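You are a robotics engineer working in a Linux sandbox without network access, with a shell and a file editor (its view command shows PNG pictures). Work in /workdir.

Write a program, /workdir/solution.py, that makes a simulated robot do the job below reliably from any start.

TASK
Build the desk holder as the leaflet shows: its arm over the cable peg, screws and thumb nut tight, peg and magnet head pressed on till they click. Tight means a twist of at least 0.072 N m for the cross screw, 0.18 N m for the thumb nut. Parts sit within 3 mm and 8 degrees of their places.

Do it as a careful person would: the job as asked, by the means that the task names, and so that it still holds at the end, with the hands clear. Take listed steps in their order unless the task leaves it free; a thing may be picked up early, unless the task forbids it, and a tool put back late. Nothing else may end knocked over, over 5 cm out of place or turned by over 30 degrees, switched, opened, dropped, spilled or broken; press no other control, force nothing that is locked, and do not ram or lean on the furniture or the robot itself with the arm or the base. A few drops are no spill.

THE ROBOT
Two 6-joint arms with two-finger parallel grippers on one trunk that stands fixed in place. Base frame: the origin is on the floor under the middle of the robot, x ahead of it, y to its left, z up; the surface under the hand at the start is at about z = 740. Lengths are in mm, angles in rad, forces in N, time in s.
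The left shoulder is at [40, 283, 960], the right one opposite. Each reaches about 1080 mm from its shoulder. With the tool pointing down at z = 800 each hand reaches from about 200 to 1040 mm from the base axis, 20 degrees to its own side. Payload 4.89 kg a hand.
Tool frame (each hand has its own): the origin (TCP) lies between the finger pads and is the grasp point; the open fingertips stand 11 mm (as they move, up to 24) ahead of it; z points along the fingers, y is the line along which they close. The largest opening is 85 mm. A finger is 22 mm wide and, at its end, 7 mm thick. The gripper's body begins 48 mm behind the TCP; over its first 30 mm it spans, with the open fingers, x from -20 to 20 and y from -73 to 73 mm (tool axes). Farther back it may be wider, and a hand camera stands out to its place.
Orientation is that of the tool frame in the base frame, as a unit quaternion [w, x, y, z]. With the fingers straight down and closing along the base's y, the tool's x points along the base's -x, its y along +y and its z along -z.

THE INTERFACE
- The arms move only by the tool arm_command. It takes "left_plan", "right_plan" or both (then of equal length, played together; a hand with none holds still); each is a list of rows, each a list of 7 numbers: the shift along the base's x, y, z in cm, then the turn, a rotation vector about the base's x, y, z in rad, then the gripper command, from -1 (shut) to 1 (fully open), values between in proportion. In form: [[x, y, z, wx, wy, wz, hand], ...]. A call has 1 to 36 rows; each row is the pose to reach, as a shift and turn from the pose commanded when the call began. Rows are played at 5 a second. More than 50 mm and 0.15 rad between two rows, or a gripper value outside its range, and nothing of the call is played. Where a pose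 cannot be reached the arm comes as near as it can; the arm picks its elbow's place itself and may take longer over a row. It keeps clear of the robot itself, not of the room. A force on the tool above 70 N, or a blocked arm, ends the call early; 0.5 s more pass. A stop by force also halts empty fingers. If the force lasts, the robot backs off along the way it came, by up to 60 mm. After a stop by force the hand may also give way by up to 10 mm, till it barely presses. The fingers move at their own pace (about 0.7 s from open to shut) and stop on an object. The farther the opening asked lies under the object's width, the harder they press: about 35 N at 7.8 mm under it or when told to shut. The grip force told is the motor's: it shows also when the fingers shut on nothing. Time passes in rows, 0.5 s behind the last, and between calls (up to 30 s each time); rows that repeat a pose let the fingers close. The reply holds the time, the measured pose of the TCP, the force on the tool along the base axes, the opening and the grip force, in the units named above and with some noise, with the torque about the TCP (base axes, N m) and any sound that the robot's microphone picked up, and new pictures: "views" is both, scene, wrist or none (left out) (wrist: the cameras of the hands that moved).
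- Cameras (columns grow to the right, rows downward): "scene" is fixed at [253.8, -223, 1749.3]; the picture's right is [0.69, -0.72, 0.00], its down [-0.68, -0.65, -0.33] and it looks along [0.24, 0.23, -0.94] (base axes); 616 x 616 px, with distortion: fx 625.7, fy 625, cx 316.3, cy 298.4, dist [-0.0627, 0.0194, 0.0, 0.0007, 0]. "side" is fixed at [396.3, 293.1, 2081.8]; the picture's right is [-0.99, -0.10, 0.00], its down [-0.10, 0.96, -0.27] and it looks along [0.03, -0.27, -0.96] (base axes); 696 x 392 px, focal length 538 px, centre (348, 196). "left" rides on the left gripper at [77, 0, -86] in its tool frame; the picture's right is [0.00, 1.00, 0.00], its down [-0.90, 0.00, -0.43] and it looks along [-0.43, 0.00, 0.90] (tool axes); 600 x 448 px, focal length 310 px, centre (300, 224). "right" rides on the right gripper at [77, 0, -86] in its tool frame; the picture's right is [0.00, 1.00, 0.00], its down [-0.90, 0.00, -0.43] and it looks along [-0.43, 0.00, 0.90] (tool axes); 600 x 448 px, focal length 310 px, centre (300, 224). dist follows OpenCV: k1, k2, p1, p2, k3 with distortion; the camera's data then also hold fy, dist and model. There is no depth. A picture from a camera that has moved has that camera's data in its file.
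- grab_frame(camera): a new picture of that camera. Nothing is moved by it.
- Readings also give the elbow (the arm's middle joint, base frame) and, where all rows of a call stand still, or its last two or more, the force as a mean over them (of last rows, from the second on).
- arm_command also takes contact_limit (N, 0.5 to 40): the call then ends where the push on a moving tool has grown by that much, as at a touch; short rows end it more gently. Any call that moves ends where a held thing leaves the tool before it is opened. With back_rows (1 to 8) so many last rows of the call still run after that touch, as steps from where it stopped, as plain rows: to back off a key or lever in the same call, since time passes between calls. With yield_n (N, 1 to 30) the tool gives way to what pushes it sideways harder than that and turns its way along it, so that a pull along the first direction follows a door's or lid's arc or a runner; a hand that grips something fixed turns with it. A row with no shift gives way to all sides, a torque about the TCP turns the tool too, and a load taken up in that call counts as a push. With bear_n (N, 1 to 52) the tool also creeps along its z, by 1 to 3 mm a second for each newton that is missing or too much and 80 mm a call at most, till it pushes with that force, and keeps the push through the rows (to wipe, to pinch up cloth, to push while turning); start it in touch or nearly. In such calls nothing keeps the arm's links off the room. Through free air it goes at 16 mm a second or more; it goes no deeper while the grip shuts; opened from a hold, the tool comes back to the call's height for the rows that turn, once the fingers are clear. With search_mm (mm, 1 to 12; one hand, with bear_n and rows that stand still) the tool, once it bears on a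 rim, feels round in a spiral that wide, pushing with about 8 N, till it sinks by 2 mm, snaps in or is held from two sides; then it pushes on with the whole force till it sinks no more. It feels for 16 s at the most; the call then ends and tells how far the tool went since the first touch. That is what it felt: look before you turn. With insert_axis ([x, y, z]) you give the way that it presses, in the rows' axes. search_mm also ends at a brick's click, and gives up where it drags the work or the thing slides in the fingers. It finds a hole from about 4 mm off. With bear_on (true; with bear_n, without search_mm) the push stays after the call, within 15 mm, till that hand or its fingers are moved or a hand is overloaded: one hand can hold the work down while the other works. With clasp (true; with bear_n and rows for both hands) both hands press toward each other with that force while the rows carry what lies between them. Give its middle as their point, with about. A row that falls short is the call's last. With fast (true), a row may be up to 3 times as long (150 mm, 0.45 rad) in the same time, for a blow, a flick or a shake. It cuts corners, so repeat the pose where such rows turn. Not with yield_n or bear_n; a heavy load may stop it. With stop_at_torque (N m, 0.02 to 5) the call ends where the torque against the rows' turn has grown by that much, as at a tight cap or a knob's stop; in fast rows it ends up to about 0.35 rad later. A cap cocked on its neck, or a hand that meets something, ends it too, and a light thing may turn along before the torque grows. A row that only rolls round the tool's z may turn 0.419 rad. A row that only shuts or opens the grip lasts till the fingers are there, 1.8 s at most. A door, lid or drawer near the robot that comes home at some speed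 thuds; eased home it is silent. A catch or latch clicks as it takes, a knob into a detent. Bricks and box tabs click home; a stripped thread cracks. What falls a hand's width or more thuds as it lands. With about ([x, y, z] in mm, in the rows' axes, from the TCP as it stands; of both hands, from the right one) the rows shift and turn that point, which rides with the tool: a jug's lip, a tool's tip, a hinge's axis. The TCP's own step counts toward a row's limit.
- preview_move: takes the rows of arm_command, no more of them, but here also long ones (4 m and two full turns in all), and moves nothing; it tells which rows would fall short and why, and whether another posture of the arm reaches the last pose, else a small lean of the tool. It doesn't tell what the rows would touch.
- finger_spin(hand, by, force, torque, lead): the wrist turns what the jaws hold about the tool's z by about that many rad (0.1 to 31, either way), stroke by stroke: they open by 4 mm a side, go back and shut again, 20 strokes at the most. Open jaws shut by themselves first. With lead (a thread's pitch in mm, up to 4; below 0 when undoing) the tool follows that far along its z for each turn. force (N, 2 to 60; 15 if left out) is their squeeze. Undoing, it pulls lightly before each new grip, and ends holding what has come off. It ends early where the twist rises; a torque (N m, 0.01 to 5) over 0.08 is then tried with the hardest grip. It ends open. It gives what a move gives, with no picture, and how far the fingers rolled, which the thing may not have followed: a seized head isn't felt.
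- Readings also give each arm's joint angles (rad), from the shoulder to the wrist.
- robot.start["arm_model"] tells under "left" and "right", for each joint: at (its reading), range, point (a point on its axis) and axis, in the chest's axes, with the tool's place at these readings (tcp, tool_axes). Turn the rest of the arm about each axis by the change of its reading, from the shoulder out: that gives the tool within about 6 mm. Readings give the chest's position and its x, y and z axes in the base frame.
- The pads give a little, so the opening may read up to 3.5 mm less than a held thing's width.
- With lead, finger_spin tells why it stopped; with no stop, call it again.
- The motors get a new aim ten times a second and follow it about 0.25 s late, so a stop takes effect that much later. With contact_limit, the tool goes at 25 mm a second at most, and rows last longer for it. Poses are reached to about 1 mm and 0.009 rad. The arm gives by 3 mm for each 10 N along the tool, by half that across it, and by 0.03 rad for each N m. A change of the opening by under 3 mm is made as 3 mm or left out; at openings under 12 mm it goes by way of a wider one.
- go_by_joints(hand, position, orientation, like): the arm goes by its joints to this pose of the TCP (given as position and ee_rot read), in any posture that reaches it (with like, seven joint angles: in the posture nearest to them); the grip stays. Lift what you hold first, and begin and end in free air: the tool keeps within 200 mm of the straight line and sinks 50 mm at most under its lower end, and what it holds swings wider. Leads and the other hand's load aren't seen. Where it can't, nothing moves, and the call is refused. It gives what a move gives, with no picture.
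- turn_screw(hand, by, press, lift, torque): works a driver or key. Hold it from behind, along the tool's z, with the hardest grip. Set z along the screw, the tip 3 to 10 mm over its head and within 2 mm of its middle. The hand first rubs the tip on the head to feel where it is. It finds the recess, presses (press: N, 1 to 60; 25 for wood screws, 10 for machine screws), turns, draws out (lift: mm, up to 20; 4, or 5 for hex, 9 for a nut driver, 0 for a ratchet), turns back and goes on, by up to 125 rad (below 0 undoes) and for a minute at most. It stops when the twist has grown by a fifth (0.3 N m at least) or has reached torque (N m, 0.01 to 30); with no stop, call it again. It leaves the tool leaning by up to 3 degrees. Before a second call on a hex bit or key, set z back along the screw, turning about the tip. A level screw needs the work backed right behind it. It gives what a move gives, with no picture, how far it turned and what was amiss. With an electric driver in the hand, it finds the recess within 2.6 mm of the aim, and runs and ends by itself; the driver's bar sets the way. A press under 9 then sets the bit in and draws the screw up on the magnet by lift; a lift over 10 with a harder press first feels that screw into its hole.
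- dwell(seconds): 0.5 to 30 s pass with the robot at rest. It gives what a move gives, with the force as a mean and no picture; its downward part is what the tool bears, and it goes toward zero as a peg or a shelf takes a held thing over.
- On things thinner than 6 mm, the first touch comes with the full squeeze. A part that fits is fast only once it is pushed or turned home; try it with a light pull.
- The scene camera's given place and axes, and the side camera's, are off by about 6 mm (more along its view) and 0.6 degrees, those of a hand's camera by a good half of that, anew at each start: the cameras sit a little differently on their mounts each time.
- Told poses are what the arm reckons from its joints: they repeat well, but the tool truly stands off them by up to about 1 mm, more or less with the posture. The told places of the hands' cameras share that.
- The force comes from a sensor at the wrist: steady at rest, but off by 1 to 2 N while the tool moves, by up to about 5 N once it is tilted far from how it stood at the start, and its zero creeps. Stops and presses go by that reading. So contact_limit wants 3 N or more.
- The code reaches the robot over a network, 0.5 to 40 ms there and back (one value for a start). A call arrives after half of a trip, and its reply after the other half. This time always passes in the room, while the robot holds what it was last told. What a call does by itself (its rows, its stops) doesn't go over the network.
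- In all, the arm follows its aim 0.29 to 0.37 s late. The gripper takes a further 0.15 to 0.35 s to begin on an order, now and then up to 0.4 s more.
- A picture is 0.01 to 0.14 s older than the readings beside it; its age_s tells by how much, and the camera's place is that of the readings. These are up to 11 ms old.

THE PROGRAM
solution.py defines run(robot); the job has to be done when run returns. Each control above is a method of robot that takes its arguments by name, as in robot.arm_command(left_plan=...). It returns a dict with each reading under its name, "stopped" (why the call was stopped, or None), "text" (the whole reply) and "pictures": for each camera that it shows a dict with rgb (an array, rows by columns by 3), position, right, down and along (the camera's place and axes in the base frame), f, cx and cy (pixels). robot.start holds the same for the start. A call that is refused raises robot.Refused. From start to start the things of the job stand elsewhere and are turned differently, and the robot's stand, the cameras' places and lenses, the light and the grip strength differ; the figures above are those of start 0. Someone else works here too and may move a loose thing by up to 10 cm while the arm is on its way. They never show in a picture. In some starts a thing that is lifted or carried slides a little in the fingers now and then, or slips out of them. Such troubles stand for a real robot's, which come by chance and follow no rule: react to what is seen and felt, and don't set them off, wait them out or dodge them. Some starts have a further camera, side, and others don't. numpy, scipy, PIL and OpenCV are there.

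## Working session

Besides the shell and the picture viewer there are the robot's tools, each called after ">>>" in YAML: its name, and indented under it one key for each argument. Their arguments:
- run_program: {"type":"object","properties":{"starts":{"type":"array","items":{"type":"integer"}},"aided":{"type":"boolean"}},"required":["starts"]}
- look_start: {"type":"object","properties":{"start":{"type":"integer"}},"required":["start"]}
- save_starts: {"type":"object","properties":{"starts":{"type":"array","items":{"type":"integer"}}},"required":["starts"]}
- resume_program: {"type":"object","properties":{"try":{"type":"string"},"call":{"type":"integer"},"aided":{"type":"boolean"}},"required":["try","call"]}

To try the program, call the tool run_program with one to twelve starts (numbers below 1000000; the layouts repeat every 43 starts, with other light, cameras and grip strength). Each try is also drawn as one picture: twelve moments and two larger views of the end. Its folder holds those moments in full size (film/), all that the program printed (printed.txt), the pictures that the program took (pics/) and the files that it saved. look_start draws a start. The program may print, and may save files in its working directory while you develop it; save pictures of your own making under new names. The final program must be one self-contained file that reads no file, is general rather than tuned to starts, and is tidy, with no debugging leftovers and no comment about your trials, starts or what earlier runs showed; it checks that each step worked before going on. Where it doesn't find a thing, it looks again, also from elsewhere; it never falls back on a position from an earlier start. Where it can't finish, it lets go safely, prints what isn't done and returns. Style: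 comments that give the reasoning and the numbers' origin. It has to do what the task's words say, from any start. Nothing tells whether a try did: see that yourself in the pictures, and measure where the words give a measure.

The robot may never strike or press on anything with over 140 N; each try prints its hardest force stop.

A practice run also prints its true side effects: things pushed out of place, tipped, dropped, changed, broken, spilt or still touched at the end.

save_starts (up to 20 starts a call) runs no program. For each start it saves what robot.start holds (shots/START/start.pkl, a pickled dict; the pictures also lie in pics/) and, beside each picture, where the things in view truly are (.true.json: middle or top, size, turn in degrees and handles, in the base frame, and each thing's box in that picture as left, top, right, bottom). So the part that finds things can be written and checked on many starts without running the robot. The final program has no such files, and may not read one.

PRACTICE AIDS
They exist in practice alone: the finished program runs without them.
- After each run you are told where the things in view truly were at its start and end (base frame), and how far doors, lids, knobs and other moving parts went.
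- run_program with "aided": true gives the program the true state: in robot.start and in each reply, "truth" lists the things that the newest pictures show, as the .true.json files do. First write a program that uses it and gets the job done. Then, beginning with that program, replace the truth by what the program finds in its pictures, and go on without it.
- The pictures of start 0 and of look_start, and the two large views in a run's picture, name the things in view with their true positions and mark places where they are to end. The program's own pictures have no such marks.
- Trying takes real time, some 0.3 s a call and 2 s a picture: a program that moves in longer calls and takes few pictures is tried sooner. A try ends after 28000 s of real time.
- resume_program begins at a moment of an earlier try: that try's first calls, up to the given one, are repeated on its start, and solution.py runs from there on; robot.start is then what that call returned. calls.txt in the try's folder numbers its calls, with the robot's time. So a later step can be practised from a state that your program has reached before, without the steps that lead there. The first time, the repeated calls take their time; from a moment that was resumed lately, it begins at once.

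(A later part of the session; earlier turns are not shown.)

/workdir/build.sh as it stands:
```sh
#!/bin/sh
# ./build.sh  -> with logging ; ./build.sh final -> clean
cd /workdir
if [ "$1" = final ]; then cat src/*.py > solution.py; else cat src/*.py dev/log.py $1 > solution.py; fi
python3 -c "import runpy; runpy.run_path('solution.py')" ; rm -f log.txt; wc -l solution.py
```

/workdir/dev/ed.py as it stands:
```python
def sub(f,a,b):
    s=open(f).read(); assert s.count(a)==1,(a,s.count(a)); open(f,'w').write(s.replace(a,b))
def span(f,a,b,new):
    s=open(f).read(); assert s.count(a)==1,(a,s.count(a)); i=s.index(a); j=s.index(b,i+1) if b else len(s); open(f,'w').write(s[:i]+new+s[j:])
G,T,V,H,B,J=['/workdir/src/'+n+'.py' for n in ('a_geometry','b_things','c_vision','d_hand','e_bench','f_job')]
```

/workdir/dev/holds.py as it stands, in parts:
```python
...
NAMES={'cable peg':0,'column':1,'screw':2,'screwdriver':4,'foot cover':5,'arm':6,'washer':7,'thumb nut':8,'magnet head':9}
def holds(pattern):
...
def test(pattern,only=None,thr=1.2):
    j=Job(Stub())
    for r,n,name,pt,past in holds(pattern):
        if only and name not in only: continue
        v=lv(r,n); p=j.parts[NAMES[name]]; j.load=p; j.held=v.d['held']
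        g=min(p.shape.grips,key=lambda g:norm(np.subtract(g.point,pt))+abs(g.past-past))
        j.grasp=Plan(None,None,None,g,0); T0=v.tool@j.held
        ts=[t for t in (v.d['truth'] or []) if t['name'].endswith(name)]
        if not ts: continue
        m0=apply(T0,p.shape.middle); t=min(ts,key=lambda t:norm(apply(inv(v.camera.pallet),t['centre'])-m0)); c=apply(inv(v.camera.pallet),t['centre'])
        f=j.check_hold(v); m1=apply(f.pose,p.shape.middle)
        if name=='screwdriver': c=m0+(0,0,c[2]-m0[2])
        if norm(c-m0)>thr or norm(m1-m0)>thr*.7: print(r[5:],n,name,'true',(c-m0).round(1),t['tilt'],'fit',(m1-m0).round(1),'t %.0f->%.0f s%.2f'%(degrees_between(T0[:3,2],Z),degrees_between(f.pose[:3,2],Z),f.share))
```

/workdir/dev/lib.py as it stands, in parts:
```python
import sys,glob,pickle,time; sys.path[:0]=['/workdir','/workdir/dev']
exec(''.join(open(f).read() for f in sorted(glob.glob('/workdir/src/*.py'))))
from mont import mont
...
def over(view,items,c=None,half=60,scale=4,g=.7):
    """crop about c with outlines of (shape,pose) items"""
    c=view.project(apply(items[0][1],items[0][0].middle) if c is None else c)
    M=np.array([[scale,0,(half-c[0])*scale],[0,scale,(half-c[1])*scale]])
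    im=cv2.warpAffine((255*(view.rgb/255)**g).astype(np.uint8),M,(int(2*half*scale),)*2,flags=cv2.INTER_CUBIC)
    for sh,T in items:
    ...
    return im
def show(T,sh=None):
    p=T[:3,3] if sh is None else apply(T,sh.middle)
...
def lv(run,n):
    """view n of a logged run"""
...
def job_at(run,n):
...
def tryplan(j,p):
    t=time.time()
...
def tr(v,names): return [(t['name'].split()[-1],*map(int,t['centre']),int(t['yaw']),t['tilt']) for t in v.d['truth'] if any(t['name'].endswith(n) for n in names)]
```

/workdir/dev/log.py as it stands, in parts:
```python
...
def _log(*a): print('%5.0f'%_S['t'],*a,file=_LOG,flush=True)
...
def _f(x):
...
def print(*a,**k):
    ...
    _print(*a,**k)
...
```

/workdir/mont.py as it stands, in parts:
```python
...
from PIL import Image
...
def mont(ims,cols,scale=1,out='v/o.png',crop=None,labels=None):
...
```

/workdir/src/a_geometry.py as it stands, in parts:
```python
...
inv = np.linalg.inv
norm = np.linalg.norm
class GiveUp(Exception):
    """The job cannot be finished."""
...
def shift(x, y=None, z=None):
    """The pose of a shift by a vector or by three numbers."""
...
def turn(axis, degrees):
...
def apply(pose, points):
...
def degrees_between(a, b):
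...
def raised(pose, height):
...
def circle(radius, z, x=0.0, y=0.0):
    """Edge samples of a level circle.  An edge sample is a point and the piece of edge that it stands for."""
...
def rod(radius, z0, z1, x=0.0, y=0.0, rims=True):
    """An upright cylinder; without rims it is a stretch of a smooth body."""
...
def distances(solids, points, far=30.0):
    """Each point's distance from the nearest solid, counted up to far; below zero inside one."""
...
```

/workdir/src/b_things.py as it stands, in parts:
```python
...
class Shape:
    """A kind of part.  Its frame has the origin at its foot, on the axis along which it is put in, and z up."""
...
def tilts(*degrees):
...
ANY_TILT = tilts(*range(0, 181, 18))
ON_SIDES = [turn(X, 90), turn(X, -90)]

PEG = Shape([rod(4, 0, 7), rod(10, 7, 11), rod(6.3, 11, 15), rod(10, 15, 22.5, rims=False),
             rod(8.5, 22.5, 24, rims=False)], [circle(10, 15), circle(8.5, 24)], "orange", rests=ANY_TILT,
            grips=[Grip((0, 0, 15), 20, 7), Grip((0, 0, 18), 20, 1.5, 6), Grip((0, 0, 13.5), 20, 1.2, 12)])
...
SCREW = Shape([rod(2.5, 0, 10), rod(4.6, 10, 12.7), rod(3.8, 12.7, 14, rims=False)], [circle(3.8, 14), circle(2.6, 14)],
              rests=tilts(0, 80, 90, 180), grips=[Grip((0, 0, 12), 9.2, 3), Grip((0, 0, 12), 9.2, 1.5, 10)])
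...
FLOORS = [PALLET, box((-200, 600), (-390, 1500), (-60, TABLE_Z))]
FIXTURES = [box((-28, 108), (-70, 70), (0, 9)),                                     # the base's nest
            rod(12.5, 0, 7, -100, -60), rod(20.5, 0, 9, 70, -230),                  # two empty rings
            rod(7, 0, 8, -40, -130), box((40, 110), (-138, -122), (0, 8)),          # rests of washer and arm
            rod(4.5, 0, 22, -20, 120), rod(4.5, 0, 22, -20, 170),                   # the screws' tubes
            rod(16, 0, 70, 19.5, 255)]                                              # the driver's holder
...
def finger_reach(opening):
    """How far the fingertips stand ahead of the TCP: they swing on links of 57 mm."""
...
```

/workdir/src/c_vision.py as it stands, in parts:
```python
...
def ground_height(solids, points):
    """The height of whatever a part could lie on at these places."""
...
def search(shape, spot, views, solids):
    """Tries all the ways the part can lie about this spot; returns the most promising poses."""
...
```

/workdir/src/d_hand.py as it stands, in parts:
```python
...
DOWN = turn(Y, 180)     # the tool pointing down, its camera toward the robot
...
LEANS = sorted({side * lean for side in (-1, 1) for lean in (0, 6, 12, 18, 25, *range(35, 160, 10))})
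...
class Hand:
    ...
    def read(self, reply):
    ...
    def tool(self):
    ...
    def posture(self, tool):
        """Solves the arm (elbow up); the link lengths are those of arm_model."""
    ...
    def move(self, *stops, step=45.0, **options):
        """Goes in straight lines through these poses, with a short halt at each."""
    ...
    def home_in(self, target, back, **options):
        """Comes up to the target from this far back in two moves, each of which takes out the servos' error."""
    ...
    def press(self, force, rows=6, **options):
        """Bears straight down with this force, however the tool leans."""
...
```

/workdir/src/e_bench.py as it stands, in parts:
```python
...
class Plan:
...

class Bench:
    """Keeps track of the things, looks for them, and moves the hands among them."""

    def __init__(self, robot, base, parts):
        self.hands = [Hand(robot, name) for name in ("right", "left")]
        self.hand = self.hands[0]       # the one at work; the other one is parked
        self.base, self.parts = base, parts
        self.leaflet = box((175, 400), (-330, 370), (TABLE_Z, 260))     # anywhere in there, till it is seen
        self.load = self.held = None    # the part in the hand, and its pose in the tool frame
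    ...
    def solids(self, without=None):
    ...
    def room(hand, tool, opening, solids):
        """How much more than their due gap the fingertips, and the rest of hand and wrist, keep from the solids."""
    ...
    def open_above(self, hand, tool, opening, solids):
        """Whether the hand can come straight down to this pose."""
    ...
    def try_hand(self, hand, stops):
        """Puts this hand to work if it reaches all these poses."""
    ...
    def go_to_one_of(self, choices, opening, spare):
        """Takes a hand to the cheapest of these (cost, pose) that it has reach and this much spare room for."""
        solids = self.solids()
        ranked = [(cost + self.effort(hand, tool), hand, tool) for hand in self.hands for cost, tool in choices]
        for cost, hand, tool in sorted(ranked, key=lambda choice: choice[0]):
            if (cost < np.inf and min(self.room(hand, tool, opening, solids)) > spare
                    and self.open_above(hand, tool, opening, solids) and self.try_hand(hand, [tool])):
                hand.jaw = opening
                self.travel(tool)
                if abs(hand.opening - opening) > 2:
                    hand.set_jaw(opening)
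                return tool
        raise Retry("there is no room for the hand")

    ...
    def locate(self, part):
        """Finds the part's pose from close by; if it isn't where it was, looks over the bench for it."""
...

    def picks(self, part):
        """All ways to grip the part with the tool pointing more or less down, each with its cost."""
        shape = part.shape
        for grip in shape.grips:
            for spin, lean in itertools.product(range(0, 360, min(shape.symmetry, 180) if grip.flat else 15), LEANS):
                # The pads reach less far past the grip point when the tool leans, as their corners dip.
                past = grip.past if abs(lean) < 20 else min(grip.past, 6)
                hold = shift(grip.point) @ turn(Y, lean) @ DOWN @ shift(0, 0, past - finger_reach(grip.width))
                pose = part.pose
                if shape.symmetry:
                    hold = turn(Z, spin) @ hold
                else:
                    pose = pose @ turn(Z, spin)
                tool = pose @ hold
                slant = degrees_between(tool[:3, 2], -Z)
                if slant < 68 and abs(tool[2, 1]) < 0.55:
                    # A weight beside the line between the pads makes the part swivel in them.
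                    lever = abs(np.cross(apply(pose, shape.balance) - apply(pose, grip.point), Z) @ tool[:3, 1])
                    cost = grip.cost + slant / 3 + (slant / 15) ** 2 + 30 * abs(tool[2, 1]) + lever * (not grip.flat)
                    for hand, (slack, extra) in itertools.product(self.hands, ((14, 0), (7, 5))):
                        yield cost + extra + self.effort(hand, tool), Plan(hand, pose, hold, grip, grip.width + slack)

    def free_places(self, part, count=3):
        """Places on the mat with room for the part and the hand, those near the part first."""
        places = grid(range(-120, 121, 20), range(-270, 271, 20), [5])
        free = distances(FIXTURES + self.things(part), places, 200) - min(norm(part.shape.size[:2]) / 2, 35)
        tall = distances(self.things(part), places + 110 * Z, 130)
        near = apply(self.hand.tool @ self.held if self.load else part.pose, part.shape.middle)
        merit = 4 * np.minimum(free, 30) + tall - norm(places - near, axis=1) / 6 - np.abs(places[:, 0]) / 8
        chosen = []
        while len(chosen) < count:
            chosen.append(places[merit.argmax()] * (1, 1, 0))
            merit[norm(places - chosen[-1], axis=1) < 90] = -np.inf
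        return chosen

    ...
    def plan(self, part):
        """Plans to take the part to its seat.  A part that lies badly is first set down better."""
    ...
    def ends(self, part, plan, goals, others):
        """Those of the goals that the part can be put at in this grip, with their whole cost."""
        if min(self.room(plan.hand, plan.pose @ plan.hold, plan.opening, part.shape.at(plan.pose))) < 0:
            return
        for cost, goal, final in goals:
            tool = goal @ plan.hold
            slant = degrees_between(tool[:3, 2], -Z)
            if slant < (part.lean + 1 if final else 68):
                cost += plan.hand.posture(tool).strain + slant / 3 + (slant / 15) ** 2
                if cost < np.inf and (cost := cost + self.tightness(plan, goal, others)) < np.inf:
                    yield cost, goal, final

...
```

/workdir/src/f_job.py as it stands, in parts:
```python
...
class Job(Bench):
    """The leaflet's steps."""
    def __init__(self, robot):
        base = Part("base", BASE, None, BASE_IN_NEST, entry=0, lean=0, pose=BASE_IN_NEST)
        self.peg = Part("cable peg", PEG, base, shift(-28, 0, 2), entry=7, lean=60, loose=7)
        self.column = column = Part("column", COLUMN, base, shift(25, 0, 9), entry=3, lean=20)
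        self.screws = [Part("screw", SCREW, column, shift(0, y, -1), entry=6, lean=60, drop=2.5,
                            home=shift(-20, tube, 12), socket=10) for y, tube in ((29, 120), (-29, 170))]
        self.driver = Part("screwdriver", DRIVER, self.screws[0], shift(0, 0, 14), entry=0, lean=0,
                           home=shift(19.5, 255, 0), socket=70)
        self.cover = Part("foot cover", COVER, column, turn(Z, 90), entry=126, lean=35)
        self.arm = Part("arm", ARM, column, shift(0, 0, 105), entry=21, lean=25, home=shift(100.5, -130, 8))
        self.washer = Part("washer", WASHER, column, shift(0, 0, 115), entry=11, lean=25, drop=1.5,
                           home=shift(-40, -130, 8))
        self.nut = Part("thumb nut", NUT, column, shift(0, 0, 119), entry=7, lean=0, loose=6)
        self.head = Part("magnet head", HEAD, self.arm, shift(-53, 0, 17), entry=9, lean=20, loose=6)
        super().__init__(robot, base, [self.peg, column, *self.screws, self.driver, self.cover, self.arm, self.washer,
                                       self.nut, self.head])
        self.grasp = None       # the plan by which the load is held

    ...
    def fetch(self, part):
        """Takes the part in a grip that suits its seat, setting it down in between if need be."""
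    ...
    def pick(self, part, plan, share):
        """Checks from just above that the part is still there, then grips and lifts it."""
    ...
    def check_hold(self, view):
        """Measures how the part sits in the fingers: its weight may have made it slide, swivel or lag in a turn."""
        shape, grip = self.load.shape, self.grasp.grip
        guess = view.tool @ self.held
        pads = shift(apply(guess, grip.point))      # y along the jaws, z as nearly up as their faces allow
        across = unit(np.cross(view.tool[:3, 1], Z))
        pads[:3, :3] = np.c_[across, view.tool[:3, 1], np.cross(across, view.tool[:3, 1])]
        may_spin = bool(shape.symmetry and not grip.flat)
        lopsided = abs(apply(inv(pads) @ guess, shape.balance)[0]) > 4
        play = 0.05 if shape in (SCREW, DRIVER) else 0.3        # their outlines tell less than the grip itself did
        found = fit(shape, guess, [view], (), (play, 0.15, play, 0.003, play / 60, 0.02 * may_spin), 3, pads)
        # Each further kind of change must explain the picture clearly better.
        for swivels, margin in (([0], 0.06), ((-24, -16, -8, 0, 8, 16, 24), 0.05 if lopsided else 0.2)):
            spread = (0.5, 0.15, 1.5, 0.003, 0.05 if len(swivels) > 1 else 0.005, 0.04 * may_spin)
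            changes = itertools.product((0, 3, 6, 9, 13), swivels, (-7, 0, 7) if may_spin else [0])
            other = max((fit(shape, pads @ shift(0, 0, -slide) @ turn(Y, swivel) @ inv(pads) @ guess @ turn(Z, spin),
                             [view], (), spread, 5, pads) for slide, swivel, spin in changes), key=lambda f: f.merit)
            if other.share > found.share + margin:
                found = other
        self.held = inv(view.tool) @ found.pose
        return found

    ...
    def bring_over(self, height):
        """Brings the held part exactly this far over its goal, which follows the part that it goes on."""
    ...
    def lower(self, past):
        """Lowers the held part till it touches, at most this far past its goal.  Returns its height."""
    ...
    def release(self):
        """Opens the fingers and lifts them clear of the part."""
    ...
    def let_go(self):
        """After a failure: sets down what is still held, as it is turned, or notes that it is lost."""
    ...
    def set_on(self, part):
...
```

```bash
cd /workdir && cat > /tmp/t.py <<'E'
src=open('dev/lib.py').read().replace("exec(''.join(open(f).read() for f in sorted(glob.glob('/workdir/src/*.py'))))","exec(''.join(open(f).read() for f in sorted(glob.glob('/workdir/src/*.py'))).replace('            if other.share > found.share + margin:','            DBG.append((found.share,found.merit,other.share,other.merit,apply(other.pose,shape.middle)[2]-apply(guess,shape.middle)[2]))\\n            if other.share > found.share + margin:'))")
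DBG=[]
exec(src); exec(open('dev/holds.py').read().replace("if norm(c-m0)>thr or norm(m1-m0)>thr*.7: print(","if DBG[-2][2]>DBG[-2][0]+.02 or DBG[-1][2]>DBG[-1][0]+.08: print(np.array(DBG[-2]),np.array(DBG[-1][2:]),"))
test('runs/01[4-7]*',[n for n in NAMES if n!='screw'])
v=lv('runs/015_start4',22); T=v.tool@v.d['held']
v2=lv('runs/017_start2',13); T2=v2.tool@v2.d['held']
mont([over(v,[(PEG,T)],None,45,5),over(v,[(PEG,raised(T,-5.8))],apply(T,PEG.middle),45,5),over(v2,[(PEG,T2)],None,45,5)],3)
E
python3 /tmp/t.py
```

```text
[  0.57  99.92   0.7  132.17  -5.84] [  0.73 138.26  -6.72] 015_start4 22 cable peg true [0.2 0.3 0.7] 1 fit [ 0.1 -0.2 -5.8] t 0->0 s0.70
[ 0.53 84.13  0.57 93.33 -1.2 ] [  0.61 103.64  -1.48] 015_start7 17 cable peg true [-0.5 -0.7  1. ] 0 fit [ 0.   0.  -0.1] t 0->0 s0.53
[  0.6  313.75   0.65 356.62  -1.75] [  0.65 353.07  -1.63] 015_start7 23 column true [-0.3 -0.3  0.3] 0 fit [-0.  -0.1  0. ] t 0->1 s0.60
[  0.57  97.42   0.61 107.85   0.06] [  0.64 116.62  -0.22] 016_start10 17 cable peg true [-0.5 -0.5  1.1] 0 fit [ 0.  -0.4  0.2] t 0->0 s0.57
[  0.66 362.35   0.69 389.23  -1.45] [  0.69 389.49  -1.28] 016_start10 23 column true [-0.5 -0.4 -0.1] 0 fit [ 0.2 -0.3 -0.1] t 0->0 s0.66
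[  0.72 144.16   0.74 147.26  -0.45] [  0.73 150.15  -1.73] 016_start10 41 screwdriver true [0.  0.  0.3] 86 fit [-0.   0.1 -0. ] t 0->0 s0.72
[  0.7  132.63   0.73 139.82   0.44] [  0.73 139.96   0.43] 016_start11 69 screwdriver true [0.  0.  0.8] 87 fit [ 0.  -0.1  0. ] t 0->0 s0.70
[  0.53  79.96   0.77 154.64   3.49] [  0.78 158.71   3.12] 016_start11 84 screwdriver true [0.  0.  4.8] 87 fit [ 0.  -0.1  3.5] t 0->0 s0.77
[  0.74 143.53   0.76 150.22   0.45] [  0.77 153.26   0.26] 016_start11 115 screwdriver true [0.  0.  0.3] 86 fit [ 0. -0.  0.] t 0->0 s0.74
[ 0.41 57.26  0.41 58.19 -0.78] [  0.61 123.06   0.58] 016_start22 17 cable peg true [ 0.1 -1.1 -0.5] 92 fit [-0.2  0.4  0.6] t 90->94 s0.61
[ 0.53 86.97  0.56 93.86 -2.65] [  0.64 118.15   2.53] 016_start22 22 cable peg true [ 0.1 -0.1  0.8] 3 fit [-0.1 -0.1  0. ] t 0->0 s0.53
[  0.7  129.19   0.73 138.67   1.09] [  0.76 147.12   0.78] 017_start0 75 thumb nut true [ 0.1 -0.7  0.3] 0 fit [0.1 0.  0.3] t 0->0 s0.70
[  0.58 285.74   0.61 303.56  -0.94] [  0.61 303.37  -0.94] 017_start1 23 column true [-0.5 -0.6  0.4] 0 fit [ 0.2  0.2 -0.3] t 0->0 s0.58
[  0.22  -5.86   0.6  104.38  -3.04] [  0.66 119.55  -3.57] 017_start5 17 cable peg true [-0.5  1.5 -2.8] 0 fit [-0.2 -0.3 -3. ] t 0->0 s0.60
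[  0.32  65.18   0.66 391.72  -9.17] [  0.66 388.44  -9.25] 017_start5 29 column true [-0.8  0.2 -8. ] 0 fit [ 0.2 -0.3 -9.2] t 0->0 s0.66
```

View /workdir/v/o.png

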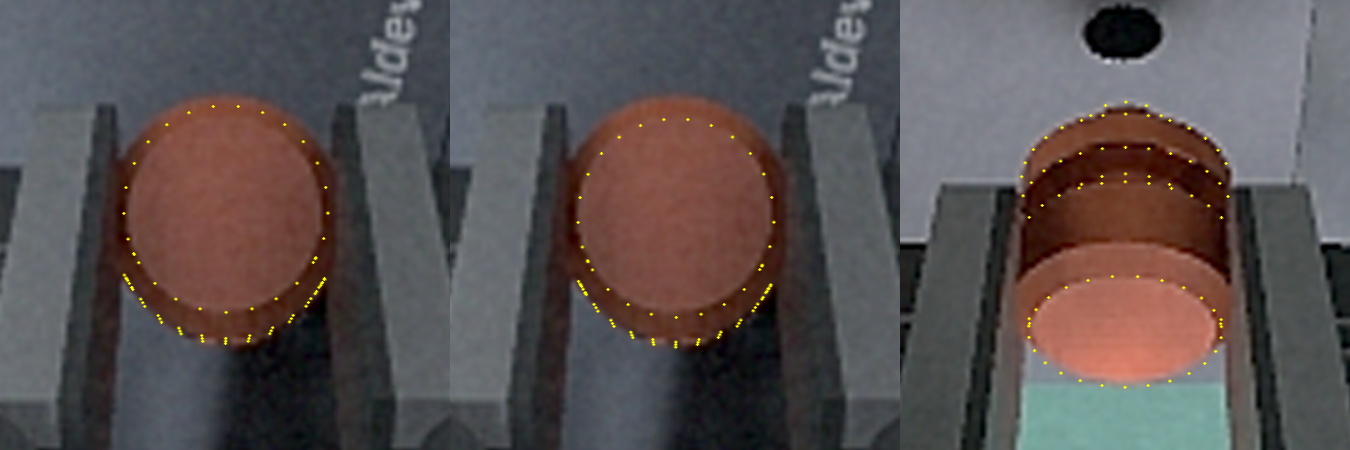

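```bash
cd /workdir && cat > /tmp/t.py <<'E'
exec(open('/workdir/dev/ed.py').read())
sub(T,'''PEG = Shape([rod(4, 0, 7), rod(10, 7, 11), rod(6.3, 11, 15), rod(10, 15, 22.5, rims=False),
             rod(8.5, 22.5, 24, rims=False)], [circle(10, 15), circle(8.5, 24)], "orange", rests=ANY_TILT,''','''PEG = Shape([rod(4, 0, 7), rod(10, 7, 11), rod(6.3, 11, 15), rod(10, 15, 22), rod(8, 22, 24, rims=False)],
            [circle(8, 24)], "orange", rests=ANY_TILT,''')
sub(J,'''        # Each further kind of change must explain the picture clearly better.
        for swivels, margin in (([0], 0.06), ((-24, -16, -8, 0, 8, 16, 24), 0.05 if lopsided else 0.2)):
''','''        # Each further kind of change must explain the picture clearly better.  A screw is seen end on and held
        # by so little that it falls before a slide would show.
        kinds = ([0], 0.14), (range(-24, 25, 8), 0.08 if lopsided else 0.2)
        for swivels, margin in () if shape is SCREW else kinds:
''')
sub(B,'''            if (cost < np.inf and min(self.room(hand, tool, opening, solids)) > spare
                    and self.open_above(hand, tool, opening, solids) and self.try_hand(hand, [tool])):
''','''            if (cost < np.inf and all(min(self.room(hand, tool, jaw, solids)) > spare for jaw in (opening, hand.opening))
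                    and self.open_above(hand, tool, opening, solids) and self.try_hand(hand, [tool])):
''')
span(B,'''    def picks(self, part):''','''    def free_places(''','''    def picks(self, part):
        """All ways to grip the part with the tool pointing more or less down, each with its cost."""
        shape = part.shape
        for grip in shape.grips:
            for spin, lean in itertools.product(range(0, 360, 180 if grip.flat else 15), LEANS):
                # The pads reach less far past the grip point when the tool leans, as their corners dip.
                past = grip.past if abs(lean) < 20 else min(grip.past, 6)
                hold = shift(grip.point) @ turn(Y, lean) @ DOWN @ shift(0, 0, past - finger_reach(grip.width))
                pose = part.pose
                if shape.symmetry:
                    hold = shift(grip.point) @ turn(Z, spin) @ shift(np.negative(grip.point)) @ hold
                else:
                    pose = pose @ turn(Z, spin)
                tool = pose @ hold
                slant = degrees_between(tool[:3, 2], -Z)
                if slant > 68 or abs(tool[2, 1]) > 0.55:
                    continue
                # A weight beside the line between the pads makes the part swivel in them.
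                lever = abs(np.cross(apply(pose, shape.balance) - apply(pose, grip.point), Z) @ tool[:3, 1])
                cost = grip.cost + lean_cost(slant) + 30 * abs(tool[2, 1]) + lever * (not grip.flat)
                for hand in self.hands:
                    effort = self.effort(hand, tool)
                    # Where room is short, the fingers open less, or take the part nearer to one of their sides.
                    for slack, aside in itertools.product((14, 7), (0, -6, 6)):
                        yield (cost + effort + 5 * (slack < 14) + abs(aside),
                               Plan(hand, pose, hold @ shift(aside, 0, 0), grip, grip.width + slack))

''')
sub(B,"cost += plan.hand.posture(tool).strain + slant / 3 + (slant / 15) ** 2","cost += plan.hand.posture(tool).strain + lean_cost(slant)")
sub(B,'''class Bench:''','''def lean_cost(degrees):
    return degrees / 3 + (degrees / 15) ** 2


class Bench:''')
sub(J,"entry=6, lean=60, drop=2.5,","entry=6, lean=60, drop=0.5,")
exec(open('dev/lib.py').read()); exec(open('dev/holds.py').read())
test('runs/01[4-7]*',thr=2.5)
j,v=job_at('runs/017_start2',25); tryplan(j,j.screws[0]); tryplan(j,j.screws[1])
j.screws[0].drop=0;tryplan(j,j.screws[0])
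j,v=job_at('runs/017_start0',55); tryplan(j,j.cover)
j,v=job_at('runs/017_start0',67); tryplan(j,j.washer)
j,v=job_at('runs/017_start6',31); tryplan(j,j.peg)
E
python3 /tmp/t.py
```

```text
016_start11 84 screwdriver true [0.  0.  4.8] 87 fit [ 0.  -0.1  3.5] t 0->0 s0.77
017_start5 17 cable peg true [-0.5  1.5 -2.8] 0 fit [-0.4 -0.1 -2.8] t 0->0 s0.69
017_start5 29 column true [-0.8  0.2 -8. ] 0 fit [ 0.2 -0.3 -9.2] t 0->0 s0.66
017_start5 36 column true [ 1.2  2.4 -0.3] 4 fit [0.3 0.  0. ] t 0->0 s0.61
screw 9.8 right [-17 123 46 lean -18 18 spin 45] [65 33 43 lean -25 -0 spin 90] 23.2 (0, 0, 12) 3 True (64.7 29.3 8.5 t0 y90)
screw 9.4 right [-22 167 46 lean 22 -13 spin 60] [64 -32 43 lean 24 -6 spin 75] 23.2 (0, 0, 12) 3 True (64.9 -28.7 8.5 t0 y75)
screw 9.9 right [-17 123 46 lean -18 18 spin 45] [65 33 42 lean -25 -0 spin 90] 23.2 (0, 0, 12) 3 True (64.7 29.3 8.0 t0 y90)
foot cover 7.4 right [-145 -37 28 lean 3 -18 spin 11] [65 -45 36 lean 18 -0 spin 90] 49 (-33, 0, 9) 2.5 True (65.6 0.3 9.0 t0 y90)
washer 0.5 right [-40 -130 32 lean 0 0 spin 0] [65 0 150 lean 0 0 spin -0] 36 (0, 0, 2) 2.2 True (65.4 0.4 125.5 t0 y-0)
cable peg FAIL 8.1
```

```bash
cd /workdir && cat > dev/mc.py <<'E'
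exec(open('/workdir/dev/lib.py').read())
rng=np.random.default_rng(int(sys.argv[1])); N=int(sys.argv[2])
R='runs/017_start0'
import re
views={m[1]:int(m[2]) for m in re.finditer(r'plan \[(.*?)\].* v(\d+)',open(R+'/log.txt').read())}
RESTS={'cable peg':tilts(0,90,90,180),'column':tilts(0,92,92)+[turn(X,106)],'screw':tilts(0,80,80,180),'screwdriver':tilts(85),'foot cover':[turn(X,a) for a in (0,0,90,180)],
 'arm':tilts(0,0,194)+ON_SIDES,'washer':tilts(0),'thumb nut':tilts(0,0,90,180),'magnet head':tilts(0,0,180)}
for name in sys.argv[3:] or RESTS:
  for k in range(N):
    j,v=job_at(R,views[name]); p=[q for q in j.parts if q.name==name][-1]; others=j.solids(p)
    while True:
        i=rng.integers(len(RESTS[name])); T=turn(Z,rng.uniform(0,360))@RESTS[name][i]
        c=np.array([20+rng.normal()*70,rng.normal()*110,0])
        T=shift(c-apply(T,p.shape.middle)*(1,1,0))@T; T=raised(T,ground_height(FLOORS+FIXTURES[:1],c[None])[0]-apply(T,p.shape.skin)[:,2].min())
        if abs(c[0])<190 and distances(others,apply(T,p.shape.skin)).min()>-.1: break
    p.pose=T; t=time.time(); out=[]
    for n in range(4):
        try: x=j.plan(p)
        except Retry: out.append('FAIL'); break
        out.append('%d>%d'%(degrees_between((x.pose@x.hold)[:3,2],-Z),degrees_between((x.goal@x.hold)[:3,2],-Z)))
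        if x.final: break
        p.pose=x.goal
    else: out.append('LOOP')
    print(name,i,show(T,p.shape),' '.join(out),'%.0fs'%(time.time()-t),flush=True)
E
(OMP_NUM_THREADS=1 python3 dev/mc.py 1 25 > /tmp/mc1.txt 2>&1 &)
cat > dev/x1.py <<'E'

def _exp(self):
    import builtins
    s=self.screws[0]; rng=np.random.default_rng(int(_time.time()*1000)%9999); s.drop=0
    self.fetch(s); hand=self.hand
    self.bring_over(8); goal=self.grasp.goal
    def at(): return (hand.tool@self.held-goal)[:3,3]
    for ax in (X,Y):
        for o in (0,.6,-.6,1.2,-1.2,1.8,-1.8):
            hand.move(raised(goal,14)@inv(self.held),step=5)
            hand.home_in(shift(o*ax)@raised(goal,7.5)@inv(self.held),7*Z)
            hand.move(raised(inv(hand.camera.pallet)@hand.aim,-8.5),step=1.2,contact_limit=4); hand.press(3,rows=5)
            _log('TOUCH',at().round(1),hand.force)
    for k in range(9):
        h=(2.5,1.3,0)[k%3]; o=np.r_[rng.uniform(-1,1,2),0]
        self.bring_over(14); goal=self.grasp.goal
        hand.home_in(shift(o)@raised(goal,7.5)@inv(self.held),7*Z)
        self.lower(-h if h else 1); a=at(); self.release()
        f=self.locate(s); t=min((t for t in _S['last'] if t['name'].endswith('screw')),key=lambda t:norm(apply(inv(self.hand.camera.pallet),t['centre'])-goal[:3,3]))
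        _log('DROP',a.round(1),'truth',t['centre'][2],t['tilt'],_f(f))
        self.pick(s,self.plan(s),f.share); hand=self.hand
Job.steps=lambda self:[("finding the parts",self.get_ready),("column",lambda:self.set_on(self.column)),("exp",lambda:_exp(self))]
def _once(self,name,step):
    self.let_go(); 
    try: step()
    except Retry as e: raise GiveUp(str(e))
Job.attempt=_once
E
./build.sh dev/x1.py
```

```text
1777 solution.py
```

>>> run_program:
  starts: [2,3,8]
  aided: true

```text
start 2: the program ran to its end; ended at 254 s after 164 calls; force stops 0; side effects: none; picture: runs/018_start2/film.png
truly, at the start (base frame, mm): flanged column middle [398.0, 180.0, 815.0], turned 49.0 degrees; foot cover middle [371.0, 19.0, 759.0], turned 67.0 degrees; holder arm middle [560.0, -160.0, 773.0], turned -90.0 degrees; nylon washer middle [445.0, -160.0, 762.0], turned -90.0 degrees; cross screw middle [465.0, 90.0, 771.0], turned -90.0 degrees; thumb nut middle [402.0, -221.0, 759.0], turned 121.0 degrees; magnet head middle [509.0, -224.0, 761.0], turned -30.0 degrees; cable peg middle [477.0, 176.0, 764.0], turned 14.0 degrees; cross screwdriver middle [503.0, 228.0, 854.0], turned 81.0 degrees; weighted base middle [525.0, -30.0, 758.0], turned -90.0 degrees; desk holder pallet middle [485.0, -30.0, 781.0], turned -90.0 degrees; desk holder leaflet middle [791.0, -103.0, 873.0], turned -81.0 degrees; red-sealed box middle [656.0, 433.0, 807.0], turned -90.0 degrees; green-sealed box middle [598.0, 435.0, 807.0], turned -90.0 degrees; blue-sealed box middle [714.0, 435.0, 807.0], turned -90.0 degrees; orange-sealed box middle [772.0, 433.0, 807.0], turned -90.0 degrees
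truly, at the end (base frame, mm): flanged column middle [535.0, -29.0, 831.0], turned 89.0 degrees; foot cover middle [371.0, 19.0, 759.0], turned 67.0 degrees; holder arm middle [559.0, -160.0, 773.0], turned -90.0 degrees; nylon washer middle [445.0, -160.0, 762.0], turned -90.0 degrees; cross screw middle [465.0, 140.0, 771.0], turned -90.0 degrees; cross screw middle [550.0, 5.0, 776.0], turned -107.0 degrees; thumb nut middle [402.0, -221.0, 759.0], turned 121.0 degrees; magnet head middle [509.0, -224.0, 761.0], turned -30.0 degrees; cable peg middle [477.0, 176.0, 764.0], turned 14.0 degrees; export carton back bottom flap middle [596.0, 685.0, 751.0], turned to 0.0 degrees (shut 90.0, open 0.0); green-sealed box middle [598.0, 435.0, 807.0], turned -90.0 degrees; export carton right bottom flap middle [600.0, 655.0, 744.0], turned to -0.0 degrees (shut 90.0, open 0.0); red-sealed box middle [656.0, 433.0, 807.0], turned -90.0 degrees
truly, parts that move: export carton back bottom flap turns from 90 (shut) to 0 (open) degrees: 0 at the start, 0 to 0 on the way, 0 at the end; export carton right bottom flap turns from 90 (shut) to 0 (open) degrees: -0 at the start, -0 to -0 on the way, -0 at the end
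Stopped at exp: there is no room for the hand.  Not done: exp.

start 3: the program ran to its end; ended at 259 s after 170 calls; force stops 0; side effects: none; picture: runs/018_start3/film.png
truly, at the start (base frame, mm): flanged column middle [409.0, 219.0, 815.0], turned 19.0 degrees; foot cover middle [640.0, 164.0, 759.0], turned 151.0 degrees; holder arm middle [610.0, -160.0, 773.0], turned -90.0 degrees; nylon washer middle [495.0, -160.0, 762.0], turned -90.0 degrees; cross screw middle [515.0, 140.0, 771.0], turned -90.0 degrees; cross screw middle [515.0, 90.0, 771.0], turned -90.0 degrees; thumb nut middle [435.0, 25.0, 759.0], turned 113.0 degrees; magnet head middle [574.0, -333.0, 761.0], turned -146.0 degrees; cable peg middle [624.0, -207.0, 764.0], turned -64.0 degrees; cross screwdriver middle [553.0, 228.0, 854.0], turned 81.0 degrees; green-sealed box middle [648.0, 435.0, 807.0], turned -90.0 degrees; weighted base middle [575.0, -30.0, 758.0], turned -90.0 degrees; red-sealed box middle [706.0, 433.0, 807.0], turned -90.0 degrees; desk holder pallet middle [535.0, -30.0, 781.0], turned -90.0 degrees; blue-sealed box middle [764.0, 435.0, 807.0], turned -90.0 degrees; desk holder leaflet middle [838.0, 21.0, 873.0], turned -89.0 degrees
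truly, at the end (base frame, mm): flanged column middle [605.0, 29.0, 831.0], turned -85.0 degrees; foot cover middle [640.0, 164.0, 759.0], turned 151.0 degrees; holder arm middle [610.0, -160.0, 773.0], turned -90.0 degrees; nylon washer middle [495.0, -160.0, 762.0], turned -90.0 degrees; cross screw middle [515.0, 140.0, 771.0], turned -90.0 degrees; cross screw middle [602.0, 58.0, 774.0], turned 29.0 degrees; thumb nut middle [435.0, 25.0, 759.0], turned 113.0 degrees; magnet head middle [574.0, -333.0, 761.0], turned -146.0 degrees; cable peg middle [624.0, -207.0, 764.0], turned -64.0 degrees; export carton back bottom flap middle [646.0, 685.0, 751.0], turned to 0.0 degrees (shut 90.0, open 0.0); green-sealed box middle [648.0, 435.0, 807.0], turned -90.0 degrees; export carton right bottom flap middle [650.0, 655.0, 744.0], turned to -0.0 degrees (shut 90.0, open 0.0)
truly, parts that move: export carton back bottom flap turns from 90 (shut) to 0 (open) degrees: 0 at the start, 0 to 0 on the way, 0 at the end; export carton right bottom flap turns from 90 (shut) to 0 (open) degrees: -0 at the start, -0 to -0 on the way, -0 at the end
Stopped at exp: stopped in row 5 (right hand): the held thing left the tool; the commanded pose is now the mea
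The hand could not be taken away.

start 8: the program ran to its end; ended at 137 s after 89 calls; force stops 0; side effects: none; picture: runs/018_start8/film.png
truly, at the start (base frame, mm): flanged column middle [533.0, 267.0, 815.0], turned 122.0 degrees; foot cover middle [516.0, 184.0, 759.0], turned 162.0 degrees; holder arm middle [510.0, -60.0, 773.0], turned -90.0 degrees; nylon washer middle [395.0, -60.0, 762.0], turned -90.0 degrees; cross screw middle [415.0, 240.0, 771.0], turned -90.0 degrees; cross screw middle [415.0, 190.0, 771.0], turned -90.0 degrees; thumb nut middle [382.0, -3.0, 759.0], turned 31.0 degrees; magnet head middle [376.0, -235.0, 761.0], turned -136.0 degrees; cable peg middle [495.0, -95.0, 764.0], turned 96.0 degrees; cross screwdriver middle [453.0, 328.0, 854.0], turned 81.0 degrees; desk holder leaflet middle [729.0, -4.0, 873.0], turned -93.0 degrees; weighted base middle [475.0, 70.0, 758.0], turned -90.0 degrees; desk holder pallet middle [435.0, 70.0, 781.0], turned -90.0 degrees; green-sealed box middle [548.0, 535.0, 807.0], turned -90.0 degrees; red-sealed box middle [606.0, 533.0, 807.0], turned -90.0 degrees; blue-sealed box middle [664.0, 535.0, 807.0], turned -90.0 degrees
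truly, at the end (base frame, mm): flanged column middle [500.0, 70.0, 824.0], turned 90.0 degrees; foot cover middle [516.0, 184.0, 759.0], turned 162.0 degrees; holder arm middle [510.0, -60.0, 773.0], turned -90.0 degrees; nylon washer middle [395.0, -60.0, 762.0], turned -90.0 degrees; cross screw middle [415.0, 240.0, 771.0], turned -90.0 degrees; cross screw middle [397.0, 240.0, 756.0], turned -153.0 degrees; thumb nut middle [382.0, -3.0, 759.0], turned 31.0 degrees; magnet head middle [376.0, -235.0, 761.0], turned -136.0 degrees; cable peg middle [495.0, -95.0, 764.0], turned 96.0 degrees; green-sealed box middle [548.0, 535.0, 807.0], turned -90.0 degrees; red-sealed box middle [606.0, 533.0, 807.0], turned -90.0 degrees; blue-sealed box middle [664.0, 535.0, 807.0], turned -90.0 degrees; ribbed foam stand middle [635.0, 535.0, 757.0], turned -90.0 degrees; orange-sealed box middle [722.0, 533.0, 807.0], turned -90.0 degrees
Stopped at exp: stopped in row 4 (right hand): the held thing left the tool; the commanded pose is now the mea
```

```bash
cd /workdir && for s in 2 3; do grep -E "TOUCH" runs/018_start$s/log.txt | cut -c12-70 | paste - -; sed -n '/DROP/,$p' runs/018_start$s/log.txt | cut -c1-200 | head -7; done; ./lg 018 8 "exp #" 6; cat /tmp/mc1.txt | awk '{print $1,$2,$NF}' | tail -1; grep -c . /tmp/mc1.txt; grep -E "FAIL|LOOP" /tmp/mc1.txt
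```

```text
 [0.5 0.2 0.2] [ 0.68 -0.99  3.19]	 [0.3 0.  0.2] [-0.29 -0.72  2.72]
 [ 0.2 -0.2 -0.1] [ 1.72 -1.84  3.04]	 [1.3 0.3 5.7] [0.13 0.18 2.79]
 [-0.3  0.4 -0.3] [ 0.89 -0.41  3.07]	 [ 1.3 -0.2  5.1] [0.19 0.26 2.74]
 [-2.2  0.1  5.3] [ 0.99 -0.4   3.03]	 [ 0.4  0.1 -0.5] [0.31 0.63 3.2 ]
 [0.6 2.  5.3] [1.76 0.93 2.57]	 [ 0.2 -0.6  5.1] [ 0.79 -0.11  2.75]
 [0.7 2.7 5.3] [0.84 0.07 2.65]	 [ 0.8 -0.3  5.3] [1.98 2.85 3.13]
 [0.6 2.9 5.5] [ 0.72 -0.28  2.75]	 [ 0.9 -1.1  7.1] [ 2.57  5.17 -1.68]
  241 DROP [-0.6  3.9  8.7] truth 776.0 5 fit(66.5 43.1 17.9 t94.8 y-0.3) s0.47 m62
  241 plan [screw] -> plan right pick[44 43 39 lean -0 -40 spin -1] put[2 114 32 lean 14 53 spin -15] open23 grip(0, 0, 12)/1.5 final=0 v22
  241 !! pick Retry there is no room for the hand v22 
  241 PRINT Stopped at exp: there is no room for the hand.  Not done: exp.
  254 end cpu 32
 [0.7 0.8 1.4] [-1.17 -2.09  2.9 ]	 [0.9 0.5 1.2] [-1.45 -2.02  2.85]
 [-1.2  0.1  6.8] [-0.96 -1.74  2.85]	 [ 0.7 -0.   1.2] [-1.29 -2.37  2.79]
 [-1.2 -0.1  6.9] [-0.81 -1.74  2.72]	 [2.7 0.2 6.9] [-1.1  -1.53  2.9 ]
 [-1.3  0.   6.8] [-0.77 -1.76  2.76]	 [0.5 0.7 1.6] [-0.97 -1.72  2.96]
 [-0.1  1.5  6.9] [-0.86 -1.44  2.93]	 [ 1.  -0.3  1.5] [-0.19  0.83  2.99]
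 [0.1 1.4 7.1] [-0.6  -0.92  2.76]	 [-0.3 -2.   7.2] [-0.5  -1.48  2.7 ]
 [0.4 1.9 7. ] [-0.74 -1.79  2.89]	 [-0.3 -2.1  7.3] [-0.96 -1.61  2.88]
  235 DROP [-0.4  1.2  2.9] truth 767.0 0 fit(64.1 29.3 8.8 t3.2 y0.0) s0.52 m74
  235 plan [screw] -> plan right pick[65 32 43 lean -22 2 spin -90] put[64 33 42 lean -24 -7 spin -75] open23 grip(0, 0, 12)/3 final=1 v22
  248    home_in err [ 0.02 -0.08  0.25] [-4.61  2.68 -1.08]
  252 pick [screw] -> None v23 (64.3 29.4 8.8 t3.2 y-90.0) w8.9
  254    #168 arm_comma {} p [602.5, 5.0, 903.2] F [-0.6, 3.2, 27.0] T 0.15 w 0.0 ['stopped in row 5 (right hand): the held thing left the tool']
  254 PRINT Stopped at exp: stopped in row 5 (right hand): the held thing left the tool; the commanded pose is now the measured one.  Not done: exp.
  259 PRINT The hand could not be taken away.
cable peg 33s
11
```

```bash
cd /workdir
cat > /tmp/t.py <<'E'
exec(open('dev/lib.py').read())
ims=[]
for r,n in (('017_start2',28),('017_start2',29),('017_start8',32),('017_start8',33),('017_start8',36),('017_start8',41),('018_start3',22),('017_start0',51)):
    v=lv('runs/'+r,n); print(r,n,tr(v,['screw'])); ims.append(over(v,[],(65,29,18),35,5))
mont(ims,4)
E
python3 /tmp/t.py; for s in 2 3 8; do grep -A5 -m1 "plan .screw" runs/018_start$s/log.txt | cut -c1-180; done;  cat /tmp/mc1.txt
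```

```text
017_start2 28 [('screw', 465, 140, 771, -90, 0), ('screw', 550, -1, 767, -75, 0)]
017_start2 29 [('screw', 550, -1, 767, -75, 0)]
017_start8 32 [('screw', 415, 240, 771, -90, 0), ('screw', 498, 101, 768, 72, 47)]
017_start8 33 [('screw', 415, 240, 771, -90, 0), ('screw', 498, 101, 768, 72, 47)]
017_start8 36 [('screw', 415, 240, 771, -90, 0), ('screw', 499, 97, 767, 105, 33)]
017_start8 41 [('screw', 415, 240, 771, -90, 0), ('screw', 500, 99, 767, 80, 0)]
018_start3 22 [('screw', 515, 140, 771, -90, 0), ('screw', 600, -1, 767, 31, 0)]
017_start0 51 [('screw', 600, -59, 763, 12, 0), ('screw', 600, -1, 763, 75, 0)]
  102 plan [screw] -> plan right pick[-21 124 46 lean -24 -6 spin 105] put[65 33 42 lean -25 -0 spin 91] open23 grip(0, 0, 12)/3 final=1 v17
  116    home_in err [ 0.43  0.28 -0.54] [ 1.12 -1.35  2.14]
  120 pick [screw] -> None v18 (-19.9 120.1 12.0 t0.0 y105.0) w8.7
  122 check_hold v19 d [-0.01 -0.12 -0.01] [-0.01  0.   -0.  ] fit(65.5 29.6 28.0 t0.4 y90.8) s0.50 m32
  122 track [column [v19]] -> None [fit(39.8 0.9 0.0 t0.0 y-0.1) s0.75 m367 fit(64.9 0.7 9.0 t0.0 y0.3) s0.77 m444]
  125    home_in err [ 0.42 -0.04 -0.34] [0.63 7.1  0.76]
   90 plan [screw] -> plan right pick[-17 118 46 lean 13 22 spin -30] put[65 33 42 lean -25 0 spin 90] open23 grip(0, 0, 12)/3 final=1 v17
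  106    home_in err [ 0.45 -0.04 -0.15] [-8.3   0.07  1.52]
  109 pick [screw] -> None v18 (-19.8 120.0 12.0 t0.0 y-30.0) w8.9
  117 check_hold v19 d [0.   0.05 0.  ] [ 0. -0.  0.] fit(65.3 29.4 28.1 t0.6 y89.6) s0.36 m16
  117 track [column [v19]] -> None [fit(39.4 0.5 0.0 t0.0 y-0.1) s0.77 m339 fit(64.4 0.4 9.0 t0.0 y-0.2) s0.53 m250]
  119    home_in err [-0.69  0.01  0.6 ] [0.18 5.2  1.75]
  118 plan [screw] -> plan right pick[-21 124 46 lean -24 -6 spin 105] put[65 33 42 lean -25 0 spin 90] open23 grip(0, 0, 12)/3 final=1 v21
  126    home_in err [ 0.1  -0.54  0.79] [-0.64  3.65 -3.74]
  130 pick [screw] -> None v22 (-20.0 120.1 12.0 t0.0 y105.0) w8.8
  132    #87 arm_comma {} p [434.8, 170.1, 839.8] F [0.1, -0.4, -0.3] T -0.03 w 0.0 ['stopped in row 4 (right hand): the held thing left the tool']
  132 PRINT Stopped at exp: stopped in row 4 (right hand): the held thing left the tool; the commanded pose is now the measured one.  Not done: exp.
  138 end cpu 27
cable peg 2 (51.2 -59.1 18.9 t90 y112) 45>45 63s
cable peg 1 (40.6 3.1 18.9 t90 y-162) 35>54 60s
cable peg 0 (22.8 -32.2 21.0 t0 y163) 0>0 1s
cable peg 1 (2.0 0.9 18.9 t90 y73) 35>54 58s
cable peg 0 (90.5 -298.2 12.0 t0 y175) 0>0 1s
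cable peg 1 (7.8 -46.4 18.9 t90 y-99) 45>44 58s
cable peg 0 (-6.4 224.7 12.0 t0 y-136) 25>25 8s
cable peg 3 (-16.0 -181.3 12.0 t180 y-166) 45>45 45>45 61s
cable peg 0 (-46.1 -10.8 12.0 t0 y94) 0>0 1s
cable peg 2 (22.5 -55.7 18.9 t90 y-176) 35>54 52s
cable peg 2 (42.5 -90.0 9.9 t90 y-114) 25>65 0>0 33s
```

View /workdir/v/o.png

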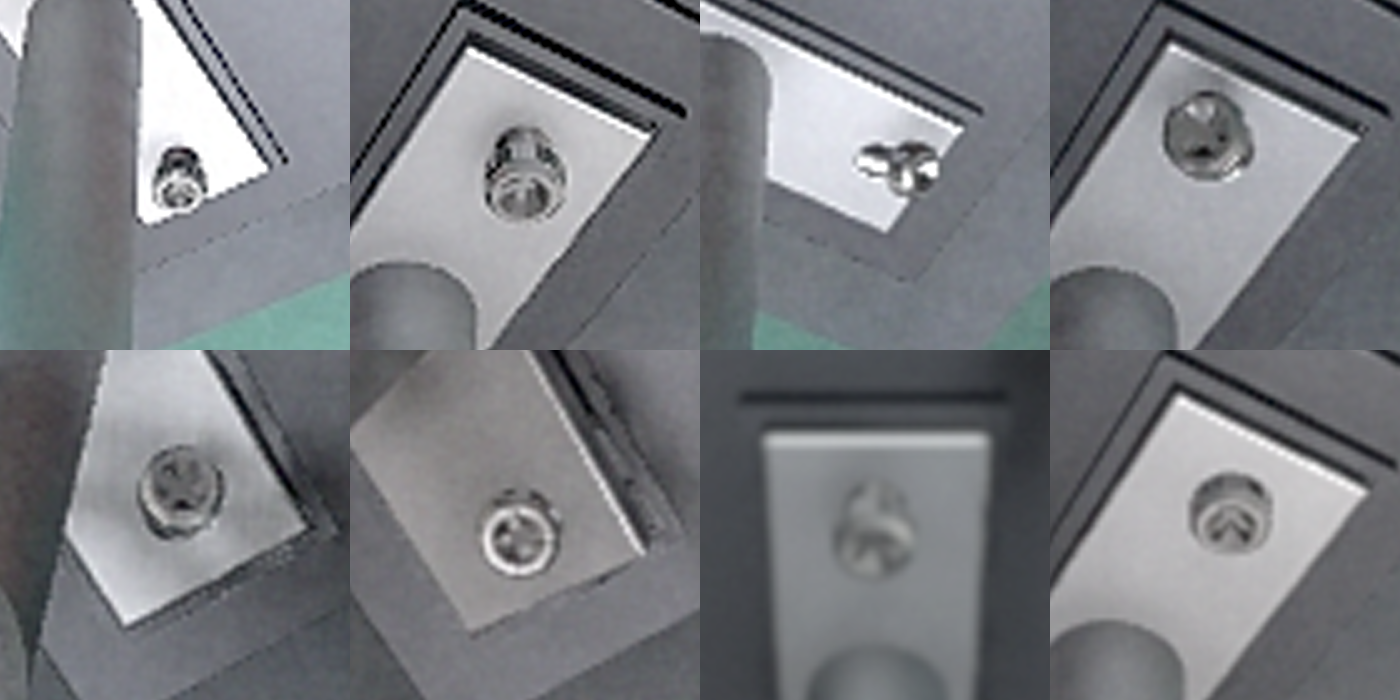

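```bash
cd /workdir && pkill -f dev/mc.py; cat > dev/heights.py <<'E'
import glob,re,sys,collections
D=collections.defaultdict(list)
for r in sorted(glob.glob('runs/'+sys.argv[1])):
    cur=None
    for l in open(r+'/log.txt'):
        if m:=re.search(r'plan \[(.*?)\].*final=(\d)',l):
            cur=[] 
            if m[2]=='1': D[m[1]].append(cur)
        elif 'PRINT' in l or 'TOUCH' in l: cur=[]
        elif (m:=re.search(r'lower \[\] -> (\S+)',l)) and cur is not None: cur.append('%.1f'%float(m[1]))
        elif (m:=re.search(r'measure \[(.*?)\] -> (\S+).* t(\S+) y.* s(\S+)',l)): D['m '+m[1]].append(['%.1f/t%.0f/%s'%(float(m[2]),float(m[3]),m[4][1:])])
for k,v in sorted(D.items()): print(k,':',' '.join('>'.join(x) for x in v if x))
E
python3 dev/heights.py '01[4-8]*'
```

```text
arm : -0.1
cable peg : 4.5>3.2>2.5>3.9>3.2>4.2>3.1>2.5>4.2>2.9>2.4>0.1 4.6>2.3>1.5 6.0 5.7 5.5 5.5 6.5 7.2 5.2 5.5 6.1 6.3 5.5 7.0 5.3
column : -0.4 2.6>0.0 -0.4 -0.1 0.2 0.1 -0.3 -0.7 0.2 -0.1 0.2 0.4 1.8>0.4 0.3 2.8>0.2 0.1 0.3
foot cover : 0.9
m arm : -0.6/t3/.70
m cable peg : 0.9/t1/.64 1.1/t1/.62 4.5/t2/.61 0.5/t2/.60 1.0/t1/.64 0.9/t2/.62 5.5/t2/.67 0.3/t1/.65 4.3/t2/.56 -0.0/t1/.59 0.5/t1/.65 0.3/t0/.65 0.5/t1/.67 5.2/t1/.66 -0.1/t1/.67 1.1/t1/.61 0.1/t0/.59
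m column : 0.2/t0/.71 -0.1/t0/.62 -0.4/t0/.73 -0.2/t0/.66 -0.2/t0/.74 -0.2/t0/.78 -0.2/t0/.69 -0.1/t0/.66 -0.2/t0/.74 0.0/t0/.73 0.0/t0/.75 -0.7/t0/.79 0.1/t0/.73 -0.0/t0/.63 -0.9/t0/.78
m foot cover : 0.7/t1/.81
m magnet head : 0.9/t2/.68
m screw : 0.4/t0/.56 0.4/t0/.54 -0.2/t0/.50 -0.2/t0/.59 0.5/t0/.52 0.0/t0/.54 -0.5/t1/.53 -0.3/t0/.59 -0.1/t0/.59 1.6/t0/.53 1.3/t0/.44 -3.8/t1/.31 1.8/t0/.46 -2.0/t0/.38 -2.6/t0/.53 0.4/t0/.46 1.2/t0/.57 1.2/t0/.58 3.7/t0/.52 5.2/t1/.46 -2.9/t0/.62 1.8/t0/.55 -2.6/t1/.63 2.1/t0/.56 -1.9/t0/.54 1.0/t0/.56 -2.5/t0/.61 2.0/t0/.56 0.6/t0/.48 -0.4/t0/.54 1.8/t0/.56 5.6/t0/.35 1.8/t0/.59 -0.9/t0/.58 -4.0/t0/.61 -3.5/t0/.61 0.1/t0/.49
m thumb nut : 0.3/t2/.78
m washer : 1.0/t2/.67
magnet head : 5.8
screw : 0.0 -0.1 -0.2 0.0 -0.4 0.1 0.3 0.6 -0.3 -0.4 -0.1 0.2 -0.1 0.2 2.2>2.2>2.3>2.3>14.0>8.4>8.4>8.7>8.7 -0.3 -0.5 0.0 0.7 -0.1 13.8
screwdriver : -0.6 -0.1 0.2 -1.5 0.0 58.1>57.6>57.6>54.4>41.9>-1.5 0.8 0.0 -0.1 0.5 -0.8
thumb nut : 6.0
washer : -0.1
```

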